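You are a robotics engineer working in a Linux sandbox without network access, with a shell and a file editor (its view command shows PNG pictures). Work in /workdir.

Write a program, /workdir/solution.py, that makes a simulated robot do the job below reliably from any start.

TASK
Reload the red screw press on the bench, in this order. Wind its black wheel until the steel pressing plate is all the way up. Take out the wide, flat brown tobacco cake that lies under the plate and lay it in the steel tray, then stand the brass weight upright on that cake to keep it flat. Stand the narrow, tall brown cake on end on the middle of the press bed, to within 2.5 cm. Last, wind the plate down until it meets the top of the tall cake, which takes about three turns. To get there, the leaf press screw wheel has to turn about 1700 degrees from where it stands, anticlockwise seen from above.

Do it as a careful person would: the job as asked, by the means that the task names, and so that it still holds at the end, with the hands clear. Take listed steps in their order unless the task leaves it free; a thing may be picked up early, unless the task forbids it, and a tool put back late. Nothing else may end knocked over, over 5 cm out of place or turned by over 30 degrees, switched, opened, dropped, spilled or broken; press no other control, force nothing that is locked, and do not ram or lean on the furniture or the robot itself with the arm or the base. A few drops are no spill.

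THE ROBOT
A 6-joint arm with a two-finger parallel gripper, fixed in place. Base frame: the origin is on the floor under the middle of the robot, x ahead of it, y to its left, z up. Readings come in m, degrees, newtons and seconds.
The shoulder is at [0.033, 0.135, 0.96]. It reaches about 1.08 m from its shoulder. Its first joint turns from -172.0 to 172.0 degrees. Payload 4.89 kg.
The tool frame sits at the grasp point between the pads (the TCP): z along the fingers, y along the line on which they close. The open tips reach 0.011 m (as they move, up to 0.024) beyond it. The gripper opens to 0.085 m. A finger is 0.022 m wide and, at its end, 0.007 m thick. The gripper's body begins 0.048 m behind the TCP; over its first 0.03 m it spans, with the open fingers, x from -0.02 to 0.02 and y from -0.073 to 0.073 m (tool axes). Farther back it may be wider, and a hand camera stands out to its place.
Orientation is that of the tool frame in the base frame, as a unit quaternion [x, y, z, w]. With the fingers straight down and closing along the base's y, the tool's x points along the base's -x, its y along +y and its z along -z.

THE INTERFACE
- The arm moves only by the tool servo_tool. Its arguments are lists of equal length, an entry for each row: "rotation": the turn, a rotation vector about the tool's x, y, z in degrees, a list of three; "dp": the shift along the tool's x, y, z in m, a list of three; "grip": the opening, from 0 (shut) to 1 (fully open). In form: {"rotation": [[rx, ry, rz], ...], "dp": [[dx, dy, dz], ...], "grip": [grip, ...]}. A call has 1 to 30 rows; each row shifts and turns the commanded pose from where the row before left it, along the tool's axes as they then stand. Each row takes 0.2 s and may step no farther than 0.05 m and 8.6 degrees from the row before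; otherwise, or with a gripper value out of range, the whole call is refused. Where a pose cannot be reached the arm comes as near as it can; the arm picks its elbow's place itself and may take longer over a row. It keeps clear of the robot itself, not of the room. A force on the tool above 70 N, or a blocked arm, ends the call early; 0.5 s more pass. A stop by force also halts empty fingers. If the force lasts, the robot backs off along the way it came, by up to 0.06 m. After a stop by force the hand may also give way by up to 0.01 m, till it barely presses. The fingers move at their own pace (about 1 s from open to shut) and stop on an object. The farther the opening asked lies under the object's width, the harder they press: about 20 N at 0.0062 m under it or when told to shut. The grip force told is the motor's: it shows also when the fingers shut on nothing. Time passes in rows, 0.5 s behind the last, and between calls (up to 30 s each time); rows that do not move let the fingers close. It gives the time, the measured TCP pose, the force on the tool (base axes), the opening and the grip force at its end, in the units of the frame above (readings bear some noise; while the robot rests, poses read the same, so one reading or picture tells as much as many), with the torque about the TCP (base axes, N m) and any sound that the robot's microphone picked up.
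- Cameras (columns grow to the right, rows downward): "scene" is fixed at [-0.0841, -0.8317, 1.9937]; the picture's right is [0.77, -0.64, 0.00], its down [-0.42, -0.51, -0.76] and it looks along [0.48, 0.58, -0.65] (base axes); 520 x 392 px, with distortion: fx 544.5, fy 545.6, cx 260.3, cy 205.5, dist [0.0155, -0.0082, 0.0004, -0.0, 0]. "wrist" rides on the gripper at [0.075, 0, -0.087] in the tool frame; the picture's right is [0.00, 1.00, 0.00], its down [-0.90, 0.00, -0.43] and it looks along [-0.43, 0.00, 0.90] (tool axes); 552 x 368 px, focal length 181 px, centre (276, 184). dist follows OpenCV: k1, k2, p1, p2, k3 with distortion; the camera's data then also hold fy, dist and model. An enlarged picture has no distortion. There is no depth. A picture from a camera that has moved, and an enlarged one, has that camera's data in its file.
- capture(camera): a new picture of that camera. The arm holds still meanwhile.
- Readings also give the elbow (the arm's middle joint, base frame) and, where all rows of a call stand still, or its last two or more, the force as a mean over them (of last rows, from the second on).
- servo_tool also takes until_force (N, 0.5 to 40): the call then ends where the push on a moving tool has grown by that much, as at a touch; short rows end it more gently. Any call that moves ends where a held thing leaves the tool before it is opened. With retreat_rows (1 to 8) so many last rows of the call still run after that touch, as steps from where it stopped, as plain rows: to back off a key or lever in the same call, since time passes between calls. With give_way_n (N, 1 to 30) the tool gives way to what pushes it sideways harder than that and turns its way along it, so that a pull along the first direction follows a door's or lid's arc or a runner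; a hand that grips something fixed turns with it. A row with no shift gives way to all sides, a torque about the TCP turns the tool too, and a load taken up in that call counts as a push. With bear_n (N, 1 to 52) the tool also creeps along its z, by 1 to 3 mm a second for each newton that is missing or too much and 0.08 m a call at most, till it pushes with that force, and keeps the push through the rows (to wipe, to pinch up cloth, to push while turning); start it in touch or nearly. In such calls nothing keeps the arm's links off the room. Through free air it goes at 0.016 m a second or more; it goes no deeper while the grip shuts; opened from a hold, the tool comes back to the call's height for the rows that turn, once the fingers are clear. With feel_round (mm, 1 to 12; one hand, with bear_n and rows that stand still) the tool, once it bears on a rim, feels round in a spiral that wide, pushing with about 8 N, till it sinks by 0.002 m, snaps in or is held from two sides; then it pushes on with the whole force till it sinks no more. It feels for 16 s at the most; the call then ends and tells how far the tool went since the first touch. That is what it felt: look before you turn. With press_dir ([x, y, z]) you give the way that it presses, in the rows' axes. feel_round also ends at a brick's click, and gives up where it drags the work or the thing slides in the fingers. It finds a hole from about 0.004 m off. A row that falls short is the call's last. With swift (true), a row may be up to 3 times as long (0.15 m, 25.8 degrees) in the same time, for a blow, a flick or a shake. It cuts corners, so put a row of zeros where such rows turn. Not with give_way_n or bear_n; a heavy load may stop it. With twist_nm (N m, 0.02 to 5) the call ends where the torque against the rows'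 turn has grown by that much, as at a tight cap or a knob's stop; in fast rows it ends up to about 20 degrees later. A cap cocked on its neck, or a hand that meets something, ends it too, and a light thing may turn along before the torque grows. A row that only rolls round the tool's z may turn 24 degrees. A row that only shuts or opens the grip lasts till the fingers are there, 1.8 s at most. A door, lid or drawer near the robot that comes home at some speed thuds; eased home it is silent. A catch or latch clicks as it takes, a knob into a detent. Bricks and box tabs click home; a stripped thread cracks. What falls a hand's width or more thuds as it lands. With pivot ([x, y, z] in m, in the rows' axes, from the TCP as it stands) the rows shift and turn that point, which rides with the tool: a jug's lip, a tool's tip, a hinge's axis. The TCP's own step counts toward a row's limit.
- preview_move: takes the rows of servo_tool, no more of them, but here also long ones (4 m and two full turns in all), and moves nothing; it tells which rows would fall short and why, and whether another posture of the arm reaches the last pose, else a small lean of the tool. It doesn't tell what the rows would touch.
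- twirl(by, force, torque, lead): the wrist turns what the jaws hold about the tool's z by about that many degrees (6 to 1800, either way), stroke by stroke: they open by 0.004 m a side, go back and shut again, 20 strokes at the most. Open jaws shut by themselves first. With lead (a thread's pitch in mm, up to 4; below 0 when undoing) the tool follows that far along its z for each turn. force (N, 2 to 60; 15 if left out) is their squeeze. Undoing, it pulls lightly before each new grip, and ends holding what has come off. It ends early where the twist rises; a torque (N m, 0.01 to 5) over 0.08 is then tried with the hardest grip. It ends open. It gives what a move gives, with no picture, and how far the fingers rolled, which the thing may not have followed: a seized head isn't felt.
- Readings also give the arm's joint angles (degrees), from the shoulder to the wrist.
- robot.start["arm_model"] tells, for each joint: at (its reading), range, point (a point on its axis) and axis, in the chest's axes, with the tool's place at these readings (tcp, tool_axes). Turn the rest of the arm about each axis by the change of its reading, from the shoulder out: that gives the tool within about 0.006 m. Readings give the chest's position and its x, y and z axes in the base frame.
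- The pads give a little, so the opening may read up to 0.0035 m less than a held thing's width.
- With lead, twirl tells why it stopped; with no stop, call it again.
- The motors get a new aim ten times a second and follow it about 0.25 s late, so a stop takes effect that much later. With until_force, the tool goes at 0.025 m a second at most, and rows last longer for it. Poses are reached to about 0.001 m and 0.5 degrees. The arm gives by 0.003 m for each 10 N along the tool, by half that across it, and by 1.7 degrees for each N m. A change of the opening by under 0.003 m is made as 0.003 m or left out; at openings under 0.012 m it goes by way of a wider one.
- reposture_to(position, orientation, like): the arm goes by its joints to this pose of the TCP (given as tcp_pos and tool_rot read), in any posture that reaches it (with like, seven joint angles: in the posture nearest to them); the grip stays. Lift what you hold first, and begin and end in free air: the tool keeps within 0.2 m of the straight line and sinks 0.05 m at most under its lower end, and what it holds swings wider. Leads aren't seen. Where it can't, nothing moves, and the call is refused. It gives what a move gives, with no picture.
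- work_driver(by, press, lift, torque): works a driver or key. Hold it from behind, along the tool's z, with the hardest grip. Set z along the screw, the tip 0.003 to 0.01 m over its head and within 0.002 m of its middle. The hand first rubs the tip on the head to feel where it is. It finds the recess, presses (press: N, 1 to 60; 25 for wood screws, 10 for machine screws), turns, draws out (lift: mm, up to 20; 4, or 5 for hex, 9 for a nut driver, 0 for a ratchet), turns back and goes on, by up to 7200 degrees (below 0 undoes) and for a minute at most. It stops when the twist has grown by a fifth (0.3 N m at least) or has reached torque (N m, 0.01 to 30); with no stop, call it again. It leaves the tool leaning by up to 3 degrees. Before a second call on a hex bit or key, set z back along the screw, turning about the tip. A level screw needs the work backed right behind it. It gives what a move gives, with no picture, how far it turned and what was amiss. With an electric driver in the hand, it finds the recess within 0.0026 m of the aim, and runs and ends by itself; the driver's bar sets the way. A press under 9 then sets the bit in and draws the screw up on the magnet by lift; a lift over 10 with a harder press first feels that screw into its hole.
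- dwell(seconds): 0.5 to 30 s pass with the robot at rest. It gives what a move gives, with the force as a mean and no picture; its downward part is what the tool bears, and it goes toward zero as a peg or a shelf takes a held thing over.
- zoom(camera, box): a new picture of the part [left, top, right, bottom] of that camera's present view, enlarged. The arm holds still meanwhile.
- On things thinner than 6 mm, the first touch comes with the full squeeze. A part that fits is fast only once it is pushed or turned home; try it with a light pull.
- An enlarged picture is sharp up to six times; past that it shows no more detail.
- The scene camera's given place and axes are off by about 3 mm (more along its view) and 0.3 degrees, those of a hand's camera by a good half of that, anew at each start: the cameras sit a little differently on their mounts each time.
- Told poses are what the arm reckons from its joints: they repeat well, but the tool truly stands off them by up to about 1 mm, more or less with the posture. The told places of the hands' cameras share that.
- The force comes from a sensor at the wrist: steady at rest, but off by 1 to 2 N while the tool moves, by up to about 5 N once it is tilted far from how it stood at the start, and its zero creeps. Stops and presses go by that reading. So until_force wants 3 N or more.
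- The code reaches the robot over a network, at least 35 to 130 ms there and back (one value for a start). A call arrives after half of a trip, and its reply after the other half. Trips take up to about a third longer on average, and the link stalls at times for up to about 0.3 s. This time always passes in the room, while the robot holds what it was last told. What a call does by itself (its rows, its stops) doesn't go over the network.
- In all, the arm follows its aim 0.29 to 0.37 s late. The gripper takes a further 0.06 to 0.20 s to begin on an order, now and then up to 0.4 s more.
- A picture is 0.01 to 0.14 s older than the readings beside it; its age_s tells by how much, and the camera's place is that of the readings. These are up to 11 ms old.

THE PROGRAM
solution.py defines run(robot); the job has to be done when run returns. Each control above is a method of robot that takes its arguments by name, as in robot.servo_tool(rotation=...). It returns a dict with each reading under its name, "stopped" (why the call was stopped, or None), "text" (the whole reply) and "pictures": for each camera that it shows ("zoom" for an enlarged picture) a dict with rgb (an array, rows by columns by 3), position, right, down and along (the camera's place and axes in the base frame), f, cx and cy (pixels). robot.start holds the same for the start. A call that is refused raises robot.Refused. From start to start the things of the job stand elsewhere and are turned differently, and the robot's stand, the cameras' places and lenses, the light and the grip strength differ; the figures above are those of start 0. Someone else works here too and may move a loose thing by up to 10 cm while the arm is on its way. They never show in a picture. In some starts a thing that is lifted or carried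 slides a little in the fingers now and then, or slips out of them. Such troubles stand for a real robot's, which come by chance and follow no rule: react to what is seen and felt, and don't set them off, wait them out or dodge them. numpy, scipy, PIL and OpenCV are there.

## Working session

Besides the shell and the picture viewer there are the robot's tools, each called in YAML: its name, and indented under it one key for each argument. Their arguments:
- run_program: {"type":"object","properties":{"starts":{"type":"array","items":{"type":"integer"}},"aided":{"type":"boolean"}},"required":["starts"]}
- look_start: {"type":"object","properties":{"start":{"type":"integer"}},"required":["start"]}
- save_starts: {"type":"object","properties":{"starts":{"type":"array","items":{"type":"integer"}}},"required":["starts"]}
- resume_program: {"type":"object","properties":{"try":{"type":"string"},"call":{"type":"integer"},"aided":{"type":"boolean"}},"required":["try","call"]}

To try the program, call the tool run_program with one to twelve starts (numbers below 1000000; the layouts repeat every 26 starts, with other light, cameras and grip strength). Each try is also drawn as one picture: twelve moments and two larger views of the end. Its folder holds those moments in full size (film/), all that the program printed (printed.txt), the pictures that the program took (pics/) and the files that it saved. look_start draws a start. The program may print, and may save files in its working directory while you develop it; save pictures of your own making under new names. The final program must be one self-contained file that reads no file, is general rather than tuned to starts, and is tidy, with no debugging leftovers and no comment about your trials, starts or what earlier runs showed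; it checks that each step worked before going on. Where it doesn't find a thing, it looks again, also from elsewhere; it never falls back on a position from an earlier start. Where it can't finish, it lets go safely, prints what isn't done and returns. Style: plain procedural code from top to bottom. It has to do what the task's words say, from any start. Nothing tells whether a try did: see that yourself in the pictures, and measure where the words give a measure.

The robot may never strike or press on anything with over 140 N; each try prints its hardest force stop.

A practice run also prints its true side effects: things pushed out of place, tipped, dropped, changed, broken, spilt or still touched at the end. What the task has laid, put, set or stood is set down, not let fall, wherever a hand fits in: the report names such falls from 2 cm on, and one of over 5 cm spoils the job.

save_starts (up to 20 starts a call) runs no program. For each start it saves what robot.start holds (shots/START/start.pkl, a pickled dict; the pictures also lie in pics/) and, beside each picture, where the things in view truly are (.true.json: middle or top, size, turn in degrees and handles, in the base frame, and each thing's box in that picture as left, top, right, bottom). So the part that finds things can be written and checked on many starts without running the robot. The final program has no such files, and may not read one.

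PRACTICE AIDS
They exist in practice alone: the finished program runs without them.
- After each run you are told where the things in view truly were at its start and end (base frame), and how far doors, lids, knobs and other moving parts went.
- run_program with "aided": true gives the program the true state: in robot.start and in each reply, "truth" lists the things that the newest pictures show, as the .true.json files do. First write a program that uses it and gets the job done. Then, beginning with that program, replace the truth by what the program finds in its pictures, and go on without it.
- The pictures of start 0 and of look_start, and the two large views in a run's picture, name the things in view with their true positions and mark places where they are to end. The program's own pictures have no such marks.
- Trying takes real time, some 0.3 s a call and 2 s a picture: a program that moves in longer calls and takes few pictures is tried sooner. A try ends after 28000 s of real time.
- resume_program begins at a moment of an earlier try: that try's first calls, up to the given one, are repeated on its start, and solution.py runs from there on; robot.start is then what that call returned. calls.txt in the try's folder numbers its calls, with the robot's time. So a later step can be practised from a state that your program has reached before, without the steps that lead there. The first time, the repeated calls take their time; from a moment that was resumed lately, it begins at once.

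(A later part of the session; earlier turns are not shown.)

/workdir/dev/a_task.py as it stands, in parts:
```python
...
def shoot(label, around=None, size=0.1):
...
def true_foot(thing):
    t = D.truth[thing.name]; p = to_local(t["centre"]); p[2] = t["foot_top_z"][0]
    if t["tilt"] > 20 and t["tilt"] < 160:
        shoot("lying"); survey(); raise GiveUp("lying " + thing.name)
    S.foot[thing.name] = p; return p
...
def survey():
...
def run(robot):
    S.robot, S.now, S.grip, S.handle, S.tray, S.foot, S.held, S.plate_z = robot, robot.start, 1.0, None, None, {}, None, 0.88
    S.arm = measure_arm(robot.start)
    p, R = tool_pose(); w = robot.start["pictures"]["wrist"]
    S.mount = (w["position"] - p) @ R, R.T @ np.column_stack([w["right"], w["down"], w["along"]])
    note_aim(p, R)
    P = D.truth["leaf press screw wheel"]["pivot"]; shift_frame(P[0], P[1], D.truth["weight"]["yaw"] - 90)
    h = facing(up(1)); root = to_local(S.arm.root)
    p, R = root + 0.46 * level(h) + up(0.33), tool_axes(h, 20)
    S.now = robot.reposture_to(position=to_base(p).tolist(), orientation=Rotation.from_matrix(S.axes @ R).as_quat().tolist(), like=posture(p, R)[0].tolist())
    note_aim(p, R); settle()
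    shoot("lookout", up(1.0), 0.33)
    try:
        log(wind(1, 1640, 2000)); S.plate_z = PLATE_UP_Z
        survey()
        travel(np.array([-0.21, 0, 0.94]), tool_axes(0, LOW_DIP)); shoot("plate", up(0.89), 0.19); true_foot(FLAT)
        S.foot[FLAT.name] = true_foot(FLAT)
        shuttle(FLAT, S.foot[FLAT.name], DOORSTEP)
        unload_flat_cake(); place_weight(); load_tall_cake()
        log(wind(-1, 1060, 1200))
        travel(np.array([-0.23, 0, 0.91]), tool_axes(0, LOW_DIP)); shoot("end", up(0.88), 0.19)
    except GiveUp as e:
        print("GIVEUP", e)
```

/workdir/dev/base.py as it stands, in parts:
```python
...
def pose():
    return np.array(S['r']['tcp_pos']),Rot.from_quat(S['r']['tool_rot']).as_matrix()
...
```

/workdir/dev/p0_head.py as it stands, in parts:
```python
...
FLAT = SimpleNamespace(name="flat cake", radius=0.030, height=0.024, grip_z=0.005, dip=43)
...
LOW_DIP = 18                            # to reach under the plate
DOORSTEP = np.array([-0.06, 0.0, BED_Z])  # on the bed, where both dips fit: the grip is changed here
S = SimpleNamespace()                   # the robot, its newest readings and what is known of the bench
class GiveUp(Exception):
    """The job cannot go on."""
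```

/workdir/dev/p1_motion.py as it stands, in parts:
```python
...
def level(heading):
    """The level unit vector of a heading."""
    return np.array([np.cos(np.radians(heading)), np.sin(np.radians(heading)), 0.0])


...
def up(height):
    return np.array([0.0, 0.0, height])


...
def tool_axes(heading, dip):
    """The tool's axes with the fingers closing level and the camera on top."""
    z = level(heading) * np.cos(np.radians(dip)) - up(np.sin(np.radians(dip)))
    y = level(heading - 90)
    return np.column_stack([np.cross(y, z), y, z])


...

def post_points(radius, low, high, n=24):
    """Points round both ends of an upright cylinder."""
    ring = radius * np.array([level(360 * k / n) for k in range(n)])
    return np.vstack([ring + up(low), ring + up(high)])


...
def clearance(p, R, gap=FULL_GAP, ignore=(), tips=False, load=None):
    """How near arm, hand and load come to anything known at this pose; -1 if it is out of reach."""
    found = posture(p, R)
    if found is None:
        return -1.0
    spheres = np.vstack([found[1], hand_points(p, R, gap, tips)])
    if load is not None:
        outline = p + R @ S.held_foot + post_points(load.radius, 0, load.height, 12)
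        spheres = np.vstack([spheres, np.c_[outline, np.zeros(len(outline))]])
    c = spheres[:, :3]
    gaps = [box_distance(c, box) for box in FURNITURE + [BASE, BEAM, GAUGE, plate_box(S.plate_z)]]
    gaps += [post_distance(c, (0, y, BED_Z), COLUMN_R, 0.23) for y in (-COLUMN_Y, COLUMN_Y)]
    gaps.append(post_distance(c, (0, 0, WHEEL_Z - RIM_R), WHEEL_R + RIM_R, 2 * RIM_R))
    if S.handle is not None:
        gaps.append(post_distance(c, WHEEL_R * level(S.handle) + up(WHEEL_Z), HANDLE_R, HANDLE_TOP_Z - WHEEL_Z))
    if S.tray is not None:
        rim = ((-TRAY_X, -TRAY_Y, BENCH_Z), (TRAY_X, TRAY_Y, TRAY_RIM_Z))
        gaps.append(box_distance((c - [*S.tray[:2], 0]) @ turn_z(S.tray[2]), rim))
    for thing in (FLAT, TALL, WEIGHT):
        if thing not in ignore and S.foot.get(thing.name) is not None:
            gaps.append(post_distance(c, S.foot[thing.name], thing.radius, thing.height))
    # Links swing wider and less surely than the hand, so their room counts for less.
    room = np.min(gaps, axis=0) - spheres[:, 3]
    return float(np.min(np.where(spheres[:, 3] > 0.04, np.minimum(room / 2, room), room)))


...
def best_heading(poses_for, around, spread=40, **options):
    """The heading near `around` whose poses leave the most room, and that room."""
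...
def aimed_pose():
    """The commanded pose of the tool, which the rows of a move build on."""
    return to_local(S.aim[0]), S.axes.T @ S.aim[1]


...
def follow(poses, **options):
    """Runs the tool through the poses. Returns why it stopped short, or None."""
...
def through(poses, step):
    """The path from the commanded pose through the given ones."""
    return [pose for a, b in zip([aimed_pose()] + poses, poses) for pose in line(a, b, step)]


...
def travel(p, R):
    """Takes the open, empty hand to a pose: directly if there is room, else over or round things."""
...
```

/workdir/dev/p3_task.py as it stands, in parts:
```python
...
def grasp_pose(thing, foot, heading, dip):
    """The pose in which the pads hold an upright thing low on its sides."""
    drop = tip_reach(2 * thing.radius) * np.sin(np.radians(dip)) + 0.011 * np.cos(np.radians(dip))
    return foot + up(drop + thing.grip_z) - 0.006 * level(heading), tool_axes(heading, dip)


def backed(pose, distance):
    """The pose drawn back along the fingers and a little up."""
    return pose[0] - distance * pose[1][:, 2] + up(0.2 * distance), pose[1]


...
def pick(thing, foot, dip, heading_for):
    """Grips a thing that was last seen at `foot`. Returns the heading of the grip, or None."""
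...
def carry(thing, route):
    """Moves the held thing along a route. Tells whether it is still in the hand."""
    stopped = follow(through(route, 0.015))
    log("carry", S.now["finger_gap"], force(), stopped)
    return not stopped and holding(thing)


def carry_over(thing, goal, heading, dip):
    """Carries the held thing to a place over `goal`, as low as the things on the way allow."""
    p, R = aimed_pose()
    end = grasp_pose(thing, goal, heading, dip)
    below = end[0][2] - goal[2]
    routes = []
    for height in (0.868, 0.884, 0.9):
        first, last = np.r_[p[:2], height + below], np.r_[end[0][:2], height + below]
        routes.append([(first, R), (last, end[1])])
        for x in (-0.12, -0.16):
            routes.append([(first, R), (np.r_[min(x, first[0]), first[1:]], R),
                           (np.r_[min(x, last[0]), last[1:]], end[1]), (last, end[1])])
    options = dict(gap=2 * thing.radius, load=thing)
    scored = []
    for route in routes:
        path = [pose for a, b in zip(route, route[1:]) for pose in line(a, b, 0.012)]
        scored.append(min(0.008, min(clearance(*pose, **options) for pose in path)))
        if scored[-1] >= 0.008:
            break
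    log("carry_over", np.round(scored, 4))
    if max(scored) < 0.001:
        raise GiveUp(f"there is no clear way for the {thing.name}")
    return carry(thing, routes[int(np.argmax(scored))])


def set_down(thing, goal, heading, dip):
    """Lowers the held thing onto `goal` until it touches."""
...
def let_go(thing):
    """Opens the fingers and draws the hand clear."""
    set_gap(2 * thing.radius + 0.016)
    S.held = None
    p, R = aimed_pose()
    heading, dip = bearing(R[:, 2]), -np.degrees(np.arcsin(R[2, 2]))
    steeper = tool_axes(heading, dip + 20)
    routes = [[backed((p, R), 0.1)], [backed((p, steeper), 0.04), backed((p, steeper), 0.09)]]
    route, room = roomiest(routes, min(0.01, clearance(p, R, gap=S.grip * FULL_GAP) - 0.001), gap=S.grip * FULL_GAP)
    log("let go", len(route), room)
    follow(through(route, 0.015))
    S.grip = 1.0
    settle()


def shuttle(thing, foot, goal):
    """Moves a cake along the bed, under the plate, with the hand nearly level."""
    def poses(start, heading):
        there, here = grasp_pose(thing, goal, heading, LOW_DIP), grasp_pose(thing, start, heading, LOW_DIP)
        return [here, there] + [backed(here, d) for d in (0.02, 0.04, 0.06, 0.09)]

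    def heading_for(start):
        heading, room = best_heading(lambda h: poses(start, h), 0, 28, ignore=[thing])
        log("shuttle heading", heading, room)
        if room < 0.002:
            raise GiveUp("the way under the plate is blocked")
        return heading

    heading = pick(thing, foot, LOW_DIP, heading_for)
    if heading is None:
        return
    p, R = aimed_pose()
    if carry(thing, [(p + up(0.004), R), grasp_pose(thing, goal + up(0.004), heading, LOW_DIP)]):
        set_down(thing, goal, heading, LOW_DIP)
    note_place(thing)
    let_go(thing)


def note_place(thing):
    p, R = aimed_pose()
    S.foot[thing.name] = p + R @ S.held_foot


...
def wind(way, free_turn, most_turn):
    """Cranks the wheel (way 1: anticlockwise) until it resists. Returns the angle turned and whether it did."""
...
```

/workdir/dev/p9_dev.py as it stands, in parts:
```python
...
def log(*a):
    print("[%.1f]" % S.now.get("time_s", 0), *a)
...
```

View /workdir/pics/s.png

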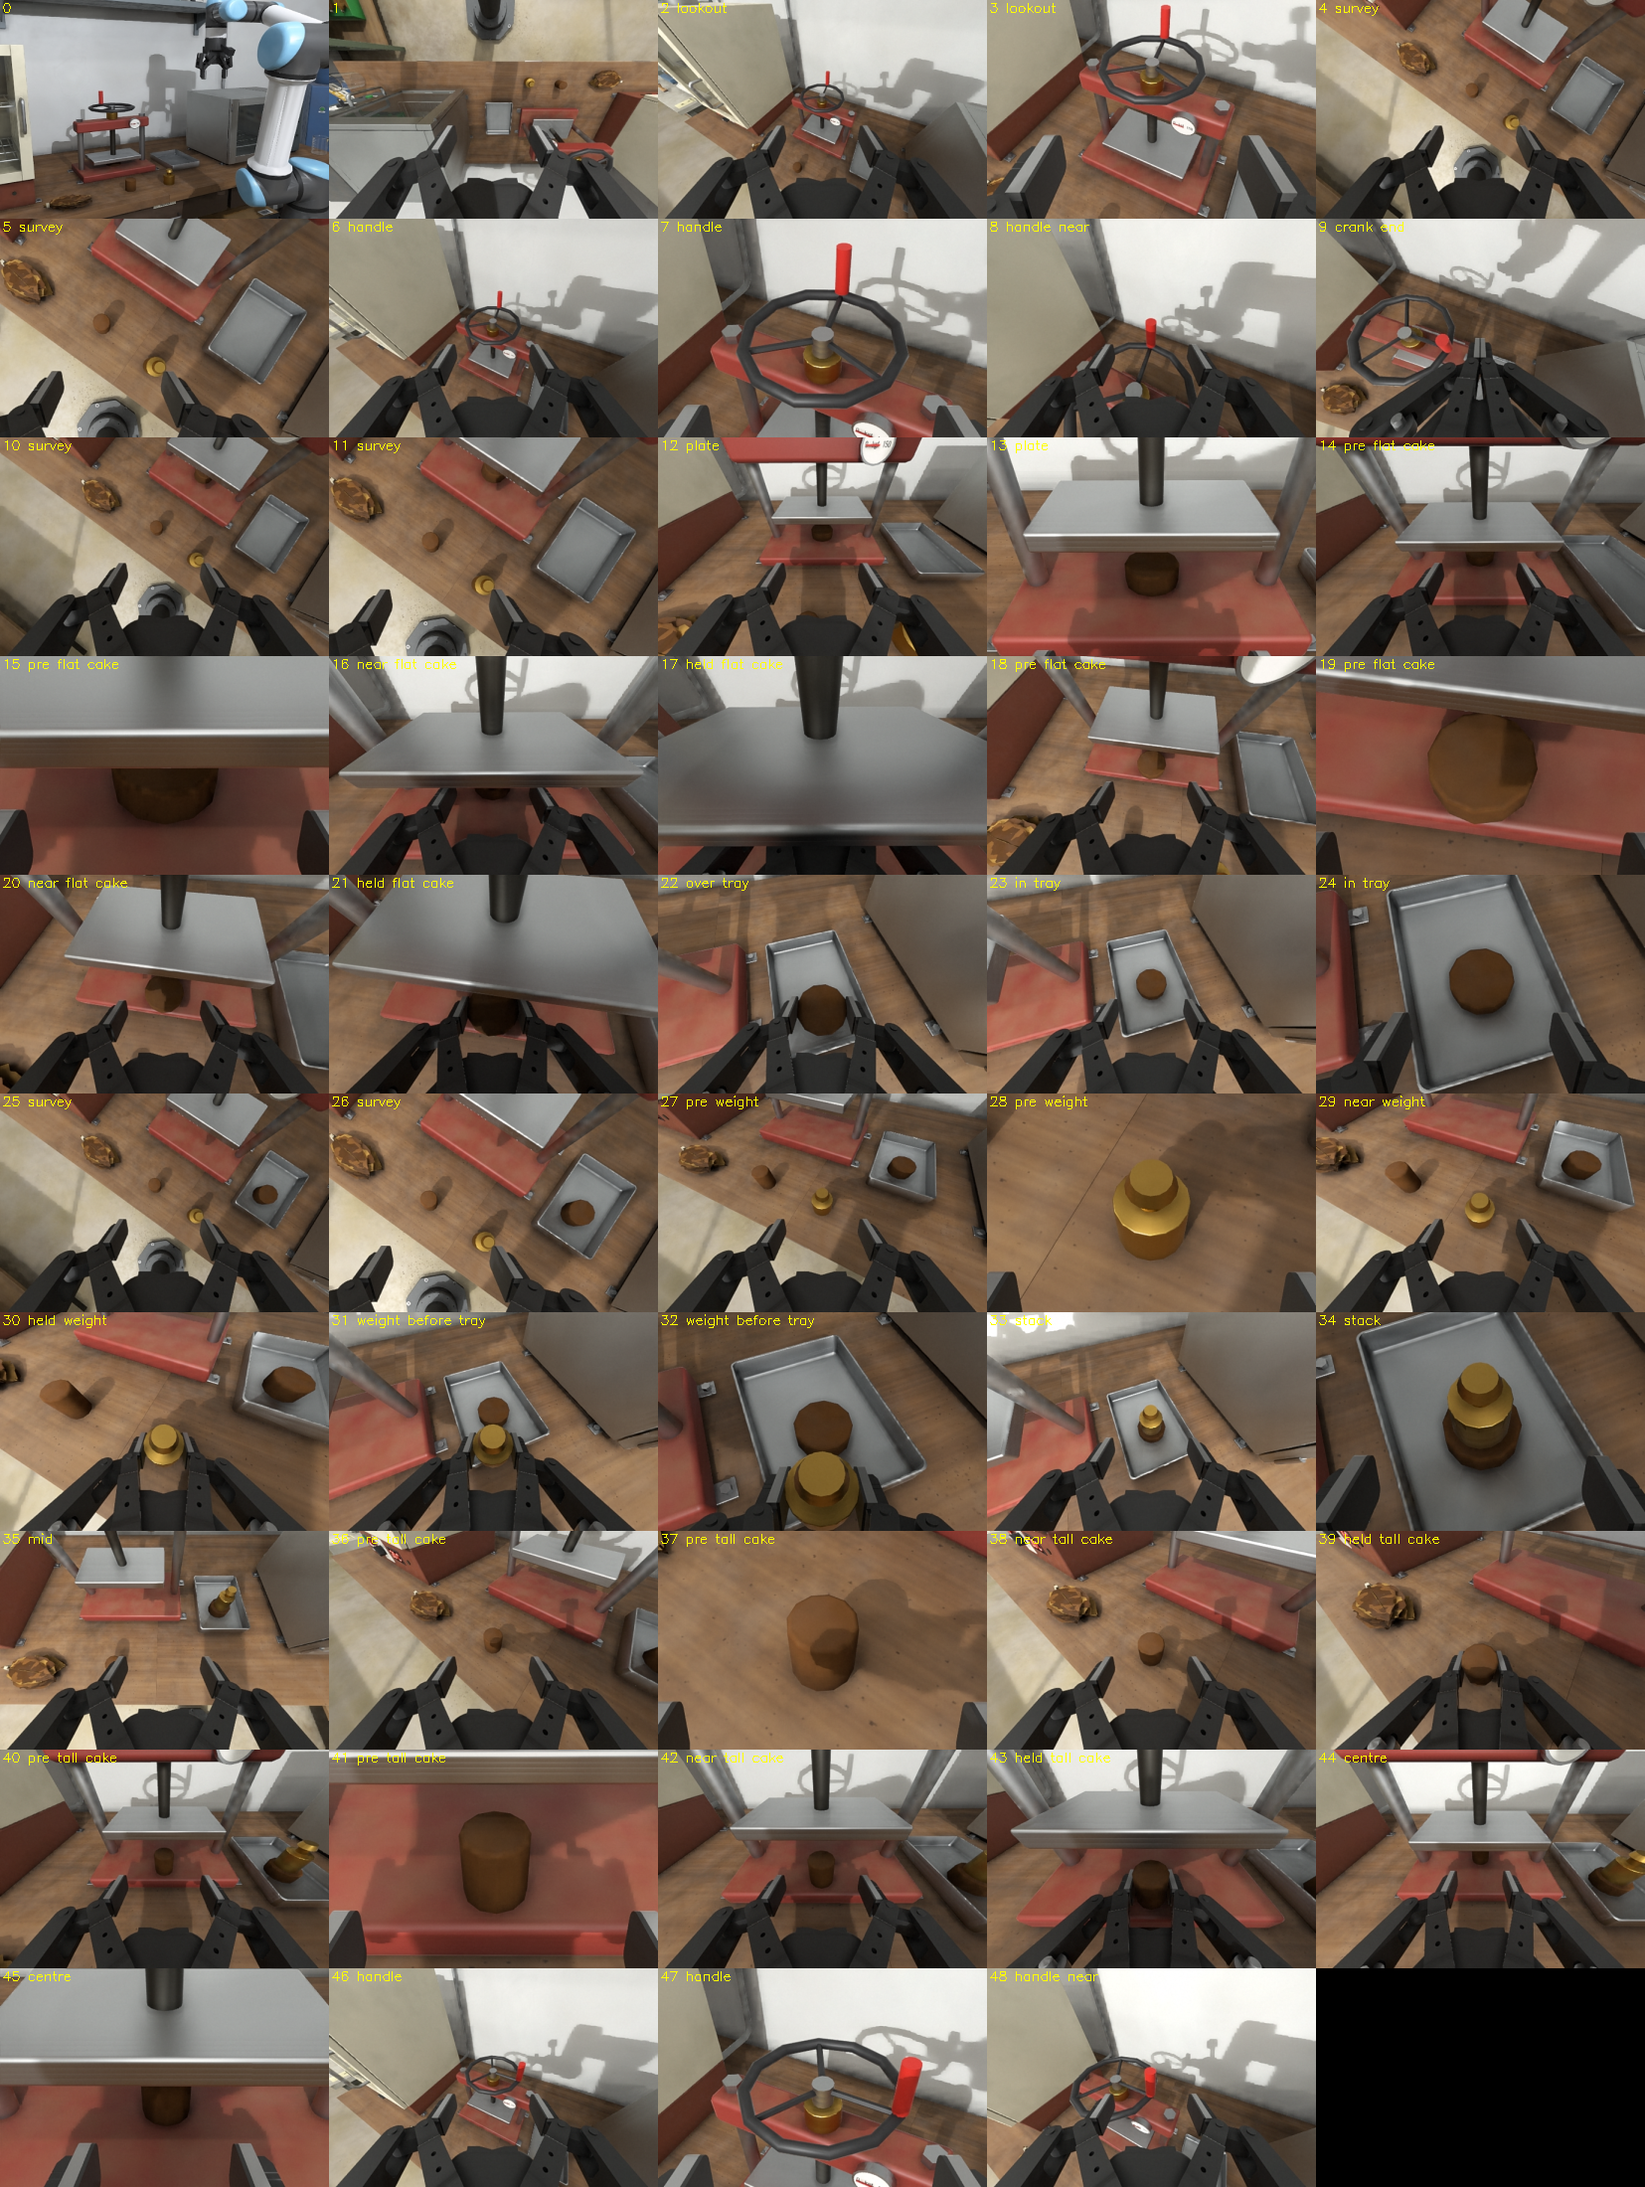

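```bash
cd /workdir; python3 - <<'E'
import re
p=open('dev/p1_motion.py').read()
p=p.replace('''def post_points(radius, low, high, n=24):
    """Points round both ends of an upright cylinder."""
    ring = radius * np.array([level(360 * k / n) for k in range(n)])
    return np.vstack([ring + up(low), ring + up(high)])
''','''def post_points(radius, heights, n=24):
    """Points round an upright cylinder, in a ring at each of the heights."""
    ring = radius * np.array([level(360 * k / n) for k in range(n)])
    return np.vstack([ring + up(z) for z in heights])
''')
p=p.replace("post_points(load.radius, 0, load.height, 12)","post_points(load.radius, np.linspace(0, load.height, 5), 12)")
open('dev/p1_motion.py','w').write(p)
p=open('dev/p3_task.py').read()
p=p.replace("for height in (0.868, 0.884, 0.9):","for height in (0.863, 0.88, 0.9):")
p=p.replace("scored.append(min(0.008, min(","scored.append(min(0.007, min(").replace("if scored[-1] >= 0.008:","if scored[-1] >= 0.007:")
old=p[p.index("def shuttle"):p.index("def note_place")]
new='''def shuttle(thing, foot, goal):
    """Moves a cake along the bed, under the plate, with the hand nearly level."""
    def heading_for(place):
        def poses(heading):
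            return [backed(grasp_pose(thing, place, heading, LOW_DIP), d) for d in (0, 0.02, 0.04, 0.06, 0.09)]
        heading, room = best_heading(poses, 0, 32, ignore=[thing])
        log("shuttle heading", heading, room)
        if room < 0.002:
            raise GiveUp("the way under the plate is blocked")
        return heading

    if pick(thing, foot, LOW_DIP, heading_for) is None:
        return
    p, R = aimed_pose()
    heading = heading_for(goal)
    if carry(thing, [(p + up(0.005), R), grasp_pose(thing, goal + up(0.005), heading, LOW_DIP)]):
        set_down(thing, goal, heading, LOW_DIP)
    note_place(thing)
    let_go(thing)


'''
p=p.replace(old,new)
p=p.replace('''    stopped = follow(through(route, 0.015))
    log("carry",''','''    log("carry room", min(clearance(*pose, gap=2 * thing.radius) for pose in through(route, 0.015)))
    stopped = follow(through(route, 0.015))
    log("carry",''')
open('dev/p3_task.py','w').write(p)
p=open('dev/a_task.py').read()
p=p.replace('''    shoot("lookout", up(1.0), 0.33)
''','''    shoot("lookout"); shoot("lookout", up(1.0), 0.33)
''')
p=p.replace('''        log(wind(-1, 1060, 1200))
''','''        travel(np.array([-0.23, 0, 0.91]), tool_axes(0, LOW_DIP)); shoot("loaded", up(0.88), 0.19)
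        log(wind(-1, 1060, 1200))
''')
p=p.replace('''shoot("end", up(0.88), 0.19)''','''shoot("end", up(0.88), 0.19); survey()''')
p=p.replace('''        S.foot[FLAT.name] = true_foot(FLAT)
        shuttle(FLAT, S.foot[FLAT.name], DOORSTEP)
''','')
open('dev/a_task.py','w').write(p)
E
cat > dev/build.sh <<'E'
cd /workdir; cat dev/p0_head.py dev/p1_motion.py dev/p3_task.py dev/a_task.py dev/p9_dev.py > solution.py
E
sh dev/build.sh; for s in 20 0 1 2 3 5 7 9 11 13; do echo == $s; python3 dev/fake.py $s | grep -v "turn \|truth\|inhand" | grep -i "room\|heading\|giveup\|let go\|over\|error" | awk '{printf "%s | ", $0}' | sed 's/\[[0-9.]*\] //g; s/\([0-9]\.[0-9][0-9][0-9][0-9]\)[0-9]*/\1/g' | cut -c1-1800; echo; done 2>&1 | head -c 9000
```

```text
== 20
travel [-0.1794 -0.0883  1.25  ] room 0.1323 enough 0.0180 1 | travel [-0.33 -0.06  1.  ] room 0.0474 enough 0.0180 1 | travel [-0.21  0.    0.94] room 0.0611 enough 0.0180 1 | travel [-0.33 -0.06  1.  ] room 0.0654 enough 0.0180 1 | shuttle heading 0 0.0068 | travel [-0.0916  0.      0.9171] room 0.0177 enough 0.0157 1 | shuttle heading 12 0.0116 | carry room 0.0094 | let go 1 0.0121 | heading 8.4053 0.0138 | travel [-0.1311 -0.0105  0.9553] room 0.0429 enough 0.0180 1 | heading -14.4816 0.0057 | carry_over | carry room 0.0082 | heading -14.4816 0.0057 | carry_over | carry room 0.0102 | let go 1 0.0112 | travel [-0.33 -0.06  1.  ] room 0.0270 enough 0.0180 1 | heading 24.4331 0.0329 | travel [-0.3    -0.1618  0.9237] room 0.0602 enough 0.0180 1 | heading -18.4816 0.0198 | carry_over | carry room 0.0361 | heading -18.4816 0.0198 | carry_over | carry room 0.0198 | let go 1 0.0055 | travel [-0.33 -0.06  1.  ] room 0.0417 enough 0.0180 1 | heading 37.8670 0.0280 | travel [-0.2843 -0.03    0.9155] room 0.0689 enough 0.0180 1 |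 heading 12.4053 0.0156 | carry_over | carry room 0.0097 | let go 1 0.0181 | shuttle heading 0 0.0181 | travel [-0.1516  0.      0.9202] room 0.0664 enough 0.0180 1 | shuttle heading 0 0.0063 | carry room 0.0062 | let go 1 0.0029 | travel [-0.23  0.    0.91] room 0.0389 enough 0.0180 1 | travel [-0.1794 -0.0883  1.25  ] room 0.0773 enough 0.0180 1 | travel [-0.23  0.    0.91] room 0.0426 enough 0.0180 1 | travel [-0.33 -0.06  1.  ] room 0.0776 enough 0.0180 1 | 

== 0
travel [-0.1973  0.0329  1.25  ] room 0.1292 enough 0.0180 1 | travel [-0.33 -0.06  1.  ] room 0.0266 enough 0.0180 1 | travel [-0.21  0.    0.94] room 0.0611 enough 0.0180 1 | travel [-0.33 -0.06  1.  ] room 0.0654 enough 0.0180 1 | shuttle heading 0 0.0068 | travel [-0.0916  0.      0.9171] room 0.0177 enough 0.0157 1 | shuttle heading 12 0.0116 | carry room 0.0094 | let go 1 0.0121 | heading -6.3048 0.0151 | travel [-0.1314  0.0079  0.9553] room 0.0431 enough 0.0180 1 | heading -30.2032 0.0057 | carry_over | carry room 0.0098 | heading -30.2032 0.0057 | carry_over | carry room 0.0378 | let go 1 0.0146 | travel [-0.33 -0.06  1.  ] room 0.0677 enough 0.0180 1 | heading -27.0308 0.0329 | travel [-0.2985 -0.095   0.9237] room 0.0602 enough 0.0180 1 | heading -30.2032 0.0309 | carry_over | carry room 0.0472 | heading -30.2032 0.0309 | carry_over | carry room 0.0459 | let go 1 0.0055 | travel [-0.33 -0.06  1.  ] room 0.0793 enough 0.0180 1 | heading -11.3099 0.0280 | travel [-0.2999  0.036   0.9155] room 0.0689 enough 0.0180 1 | heading -10.3048 0.0167 | carry_over | carry room 0.0113 | let go 1 0.0185 | shuttle heading 0 0.0181 | travel [-0.1516  0.      0.9202] room 0.0665 enough 0.0180 1 | shuttle heading 0 0.0063 | carry room 0.0062 | let go 1 0.0029 | travel [-0.23  0.    0.91] room 0.0389 enough 0.0180 1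 | travel [-0.1973  0.0329  1.25  ] room 0.0777 enough 0.0180 1 | travel [-0.23  0.    0.91] room 0.0205 enough 0.0180 1 | travel [-0.33 -0.06  1.  ] room 0.0776 enough 0.0180 1 | 

== 1
travel [-0.1916 -0.0572  1.25  ] room 0.1525 enough 0.0180 1 | travel [-0.33 -0.06  1.  ] room 0.0419 enough 0.0180 1 | travel [-0.21  0.    0.94] room 0.0611 enough 0.0180 1 | travel [-0.33 -0.06  1.  ] room 0.0654 enough 0.0180 1 | shuttle heading 0 0.0068 | travel [-0.0916  0.      0.9171] room 0.0177 enough 0.0157 1 | shuttle heading 12 0.0116 | carry room 0.0094 | let go 1 0.0121 | heading -2.0505 0.0135 | travel [-0.1318  0.0026  0.9553] room 0.0434 enough 0.0180 1 | heading -15.1798 0.0057 | carry_over | carry room 0.0128 | heading -15.1798 0.0057 | carry_over | carry room 0.0075 | let go 1 0.0085 | travel [-0.33 -0.06  1.  ] room 0.0314 enough 0.0180 1 | heading 10.4914 0.0329 | travel [-0.3056 -0.144   0.9237] room 0.0602 enough 0.0180 1 | heading -19.1798 0.0170 | carry_over | carry room 0.0398 | heading -19.1798 0.0170 | carry_over | carry room 0.0170 | let go 1 0.0055 | travel [-0.33 -0.06  1.  ] room 0.0458 enough 0.0180 1 | heading 24.4439 0.0280 | travel [-0.2942 -0.0137  0.9155] room 0.0689 enough 0.0180 1 | heading 9.9494 0.0169 | carry_over | carry room 0.0116 | let go 1 0.0185 | shuttle heading 0 0.0181 | travel [-0.1516 -0.      0.9202] room 0.0665 enough 0.0180 1 | shuttle heading 0 0.0063 | carry room 0.0062 | let go 1 0.0029 | travel [-0.23  0.    0.91] room 0.0389 enough 0.0180 1 | travel [-0.1916 -0.0572  1.25  ] room 0.0777 enough 0.0180 1 | travel [-0.23  0.    0.91] room 0.0392 enough 0.0180 1 | travel [-0.33 -0.06  1.  ] room 0.0776 enough 0.0180 1 | 

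== 2
travel [-0.193  -0.0525  1.25  ] room 0.1374 enough 0.0180 1 | travel [-0.33 -0.06  1.  ] room 0.0411 enough 0.0180 1 | travel [-0.21  0.    0.94] room 0.0611 enough 0.0180 1 | travel [-0.33 -0.06  1.  ] room 0.0654 enough 0.0180 1 | shuttle heading 0 0.0068 | travel [-0.0916  0.      0.9171] room 0.0177 enough 0.0157 1 | shuttle heading 12 0.0116 | carry room 0.0094 | let go 1 0.0121 | heading -7.3945 0.0137 | travel [-0.1312  0.0092  0.9553] room 0.0430 enough 0.0180 1 | heading -15.3922 0.0057 | carry_over | carry room 0.0090 | heading -15.3922 0.0057 | carry_over [0.0069 0.0069 0.0069 0.0069 0.0069 0.0069 0.0069 0.0069 0.0069] | carry room 0.0068 | let go 1 0.0086 | travel [-0.33 -0.06  1.  ] room 0.0389 enough 0.0180 1 | heading 7.1259 0.0329 | travel [-0.3063 -0.1395  0.9237] room 0.0602 enough 0.0180 1 | heading -19.3922 0.0175 | carry_over | carry room 0.0464 | heading -19.3922 0.0175 | carry_over | carry room 0.0175 | let go 1 0.0055 | travel [-0.33 -0.06  1.  ] room 0.0525 enough 0.0180 1 | heading 23.8906 0.0280 | travel [-0.2945 -0.013   0.9155] room 0.0689 enough 0.0180 1 | heading 12.6054 0.0155 | carry_over | carry room 0.0095 | let go 1 0.0180 | shuttle heading 0 0.0181 | travel [-0.1516  0.      0.9202] room 0.0662 enough 0.0180 1 | shuttle heading 0 0.0063 | carry room 0.0062 | let go 1 0.0029 | travel [-0.23  0.    0.91] room 0.0389 enough 0.0180 1 | travel [-0.193  -0.0525  1.25  ] room 0.0777 enough 0.0180 1 | travel [-0.23  0.    0.91] room 0.0384 enough 0.0180 1 | travel [-0.33 -0.06  1.  ] room 0.0776 enough 0.0180 1 | 

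== 3
travel [-0.1794 -0.0883  1.25  ] room 0.1324 enough 0.0180 1 | travel [-0.33 -0.06  1.  ] room 0.0474 enough 0.0180 1 | travel [-0.21  0.    0.94] room 0.0611 enough 0.0180 1 | travel [-0.33 -0.06  1.  ] room 0.0654 enough 0.0180 1 | shuttle heading 0 0.0068 | travel [-0.0916  0.      0.9171] room 0.0177 enough 0.0157 1 | shuttle heading 12 0.0116 | carry room 0.0094 | let go 1 0.0121 | heading 8.4059 0.0138 | travel [-0.1311 -0.0105  0.9553] room 0.0429 enough 0.0180 1 | heading -14.4890 0.0057 | carry_over | carry room 0.0082 | heading -14.4890 0.0057 | carry_over | carry room 0.0103 | let go 1 0.0113 | travel [-0.33 -0.06  1.  ] room 0.0271 enough 0.0180 1 | heading 24.4321 0.0329 | travel [-0.3    -0.1618  0.9237] room 0.0602 enough 0.0180 1 | heading -18.4890 0.0198 | carry_over | carry room 0.0361 | heading -18.4890 0.0198 | carry_over | carry room 0.0198 | let go 1 0.0055 | travel [-0.33 -0.06  1.  ] room 0.0417 enough 0.0180 1 | heading 37.8714 0.0280 | travel [-0.2843 -0.03    0.9155] room 0.0689 enough 0.0180 1 | heading 12.4059 0.0156 | carry_over | carry room 0.0097 | let go 1 0.0181 | shuttle heading 0 0.0181 | travel [-0.1516  0.      0.9202] room 0.0664 enough 0.0180 1 | shuttle heading 0 0.0063 | carry room 0.0062 | let go 1 0.0029 | travel [-0.23  0.    0.91] room 0.0389 enough 0.0180 1 | travel [-0.1794 -0.0883  1.25  ] room 0.0773 enough 0.0180 1 | travel [-0.23  0.    0.91] room 0.0426 enough 0.0180 1 | travel [-0.33 -0.06  1.  ] room 0.0776 enough 0.0180 1 | 

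== 5
travel [-0.1811 -0.0849  1.25  ] room 0.1346 enough 0.0180 1 | travel [-0.33 -0.06  1.  ] room 0.0469 enough 0.0180 1 | travel [-0.21  0.    0.94] room 0.0611 enough 0.0180 1 | travel [-0.33 -0.06  1.  ] room 0.0654 enough 0.0180 1 | shuttle heading 0 0.0068 | travel [-0.0916  0.      0.9171] room 0.0177 enough 0.0157 1 | shuttle heading 12 0.0116 | carry room 0.0094 | let go 1 0.0121 | heading 7.2010 0.0139 | travel [-0.1313 -0.009   0.9553] room 0.0430 enough 0.0180 1 | heading -15.3018 0.0057 | carry_over | carry room 0.0091 | heading -15.3018 0.0057 | carry_over | carry room 0.0113 | let go 1 0.0123 | travel [-0.33 -0.06  1.  ] room 0.0284 enough 0.0180 1 | heading 22.8175 0.0329 | travel [-0.3009 -0.1598  0.9237] room 0.0602 enough 0.0180 1 | heading -19.3018 0.0208 | carry_over | carry room 0.0376 | heading -19.3018 0.0208 | carry_over | carry room 0.0208 | let go 1 0.0055 | travel [-0.33 -0.06  1.  ] room 0.0431 enough 0.0180 1 | heading 36.2322 0.0280 | travel [-0.2857 -0.0282  0.9155] room 0.0689 enough 0.0180 1 | heading 11.2010 0.0162 | carry_over | carry room 0.0106 | let go 1 0.0185 | shuttle heading 0 0.0181 | travel [-0.1516 -0.      0.9202] room 0.0665 enough 0.0180 1 | shuttle heading 0 0.0063 | carry room 0.0062 | let go 1 0.0029 | travel [-0.23  0.    0.91] room 0.0389 enough 0.0180 1 | travel [-0.1811 -0.0849  1.25  ] room 0.077
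```

```bash
cd /workdir; python3 - <<'E'
p=open('dev/p3_task.py').read()
p=p.replace('''    """The pose drawn back along the fingers and a little up."""
    return pose[0] - distance * pose[1][:, 2] + up(0.2 * distance), pose[1]''','''    """The pose drawn back along the fingers, on a way that curves a little upward."""
    return pose[0] - distance * pose[1][:, 2] + up(2.2 * distance ** 2), pose[1]''')
p=p.replace("routes = [[backed((p, R), 0.1)], [backed((p, steeper), 0.04), backed((p, steeper), 0.09)]]","routes = [[backed((p, axes), 0.035), backed((p, axes), 0.09)] for axes in (R, steeper)]")
open('dev/p3_task.py','w').write(p)
E
sh dev/build.sh; for s in 0 1 2 7 9 11 13 22; do echo == $s; python3 dev/fake.py $s | grep -v "turn \|truth\|inhand" | grep -i "shuttle\|giveup\|let go\|error" | awk '{printf "%s | ", $0}' | sed 's/\[[0-9.]*\] //g; s/\([0-9]\.[0-9][0-9][0-9][0-9]\)[0-9]*/\1/g' | cut -c1-1800; echo; done 2>&1 | head -c 9000
```

```text
== 0
shuttle heading 0 0.0095 | shuttle heading 12 0.0116 | let go 2 0.0119 | let go 2 0.0124 | let go 2 0.0034 | let go 2 0.0162 | shuttle heading 0 0.0181 | shuttle heading 0 0.0074 | let go 2 0.0066 | 

== 1
shuttle heading 0 0.0095 | shuttle heading 12 0.0116 | let go 2 0.0119 | let go 2 0.0084 | let go 2 0.0034 | let go 2 0.0162 | shuttle heading 0 0.0181 | shuttle heading 0 0.0074 | let go 2 0.0066 | 

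== 2
shuttle heading 0 0.0095 | shuttle heading 12 0.0116 | let go 2 0.0119 | let go 2 0.0084 | let go 2 0.0034 | let go 2 0.0162 | shuttle heading 0 0.0181 | shuttle heading 0 0.0074 | let go 2 0.0066 | 

== 7
shuttle heading 0 0.0095 | shuttle heading 12 0.0116 | let go 2 0.0119 | let go 2 0.0124 | let go 2 0.0034 | let go 2 0.0162 | shuttle heading 0 0.0181 | shuttle heading 0 0.0074 | let go 2 0.0066 | 

== 9
shuttle heading 0 0.0095 | shuttle heading 12 0.0116 | let go 2 0.0119 | let go 2 0.0076 | let go 2 0.0034 | let go 2 0.0162 | shuttle heading 0 0.0181 | shuttle heading 0 0.0074 | let go 2 0.0066 | 

== 11
shuttle heading 0 0.0095 | shuttle heading 12 0.0116 | let go 2 0.0119 | let go 2 0.0124 | let go 2 0.0034 | let go 2 0.0162 | shuttle heading 0 0.0181 | shuttle heading 0 0.0074 | let go 2 0.0066 | 

== 13
shuttle heading 0 0.0095 | shuttle heading 12 0.0116 | let go 2 0.0119 | let go 2 0.0083 | let go 2 0.0034 | let go 2 0.0162 | shuttle heading 0 0.0181 | shuttle heading 0 0.0074 | let go 2 0.0066 | 

== 22
shuttle heading 0 0.0095 | shuttle heading 12 0.0116 | let go 2 0.0119 | let go 2 0.0076 | let go 2 0.0034 | let go 2 0.0162 | shuttle heading 0 0.0181 | shuttle heading 0 0.0074 | let go 2 0.0066 | 
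```

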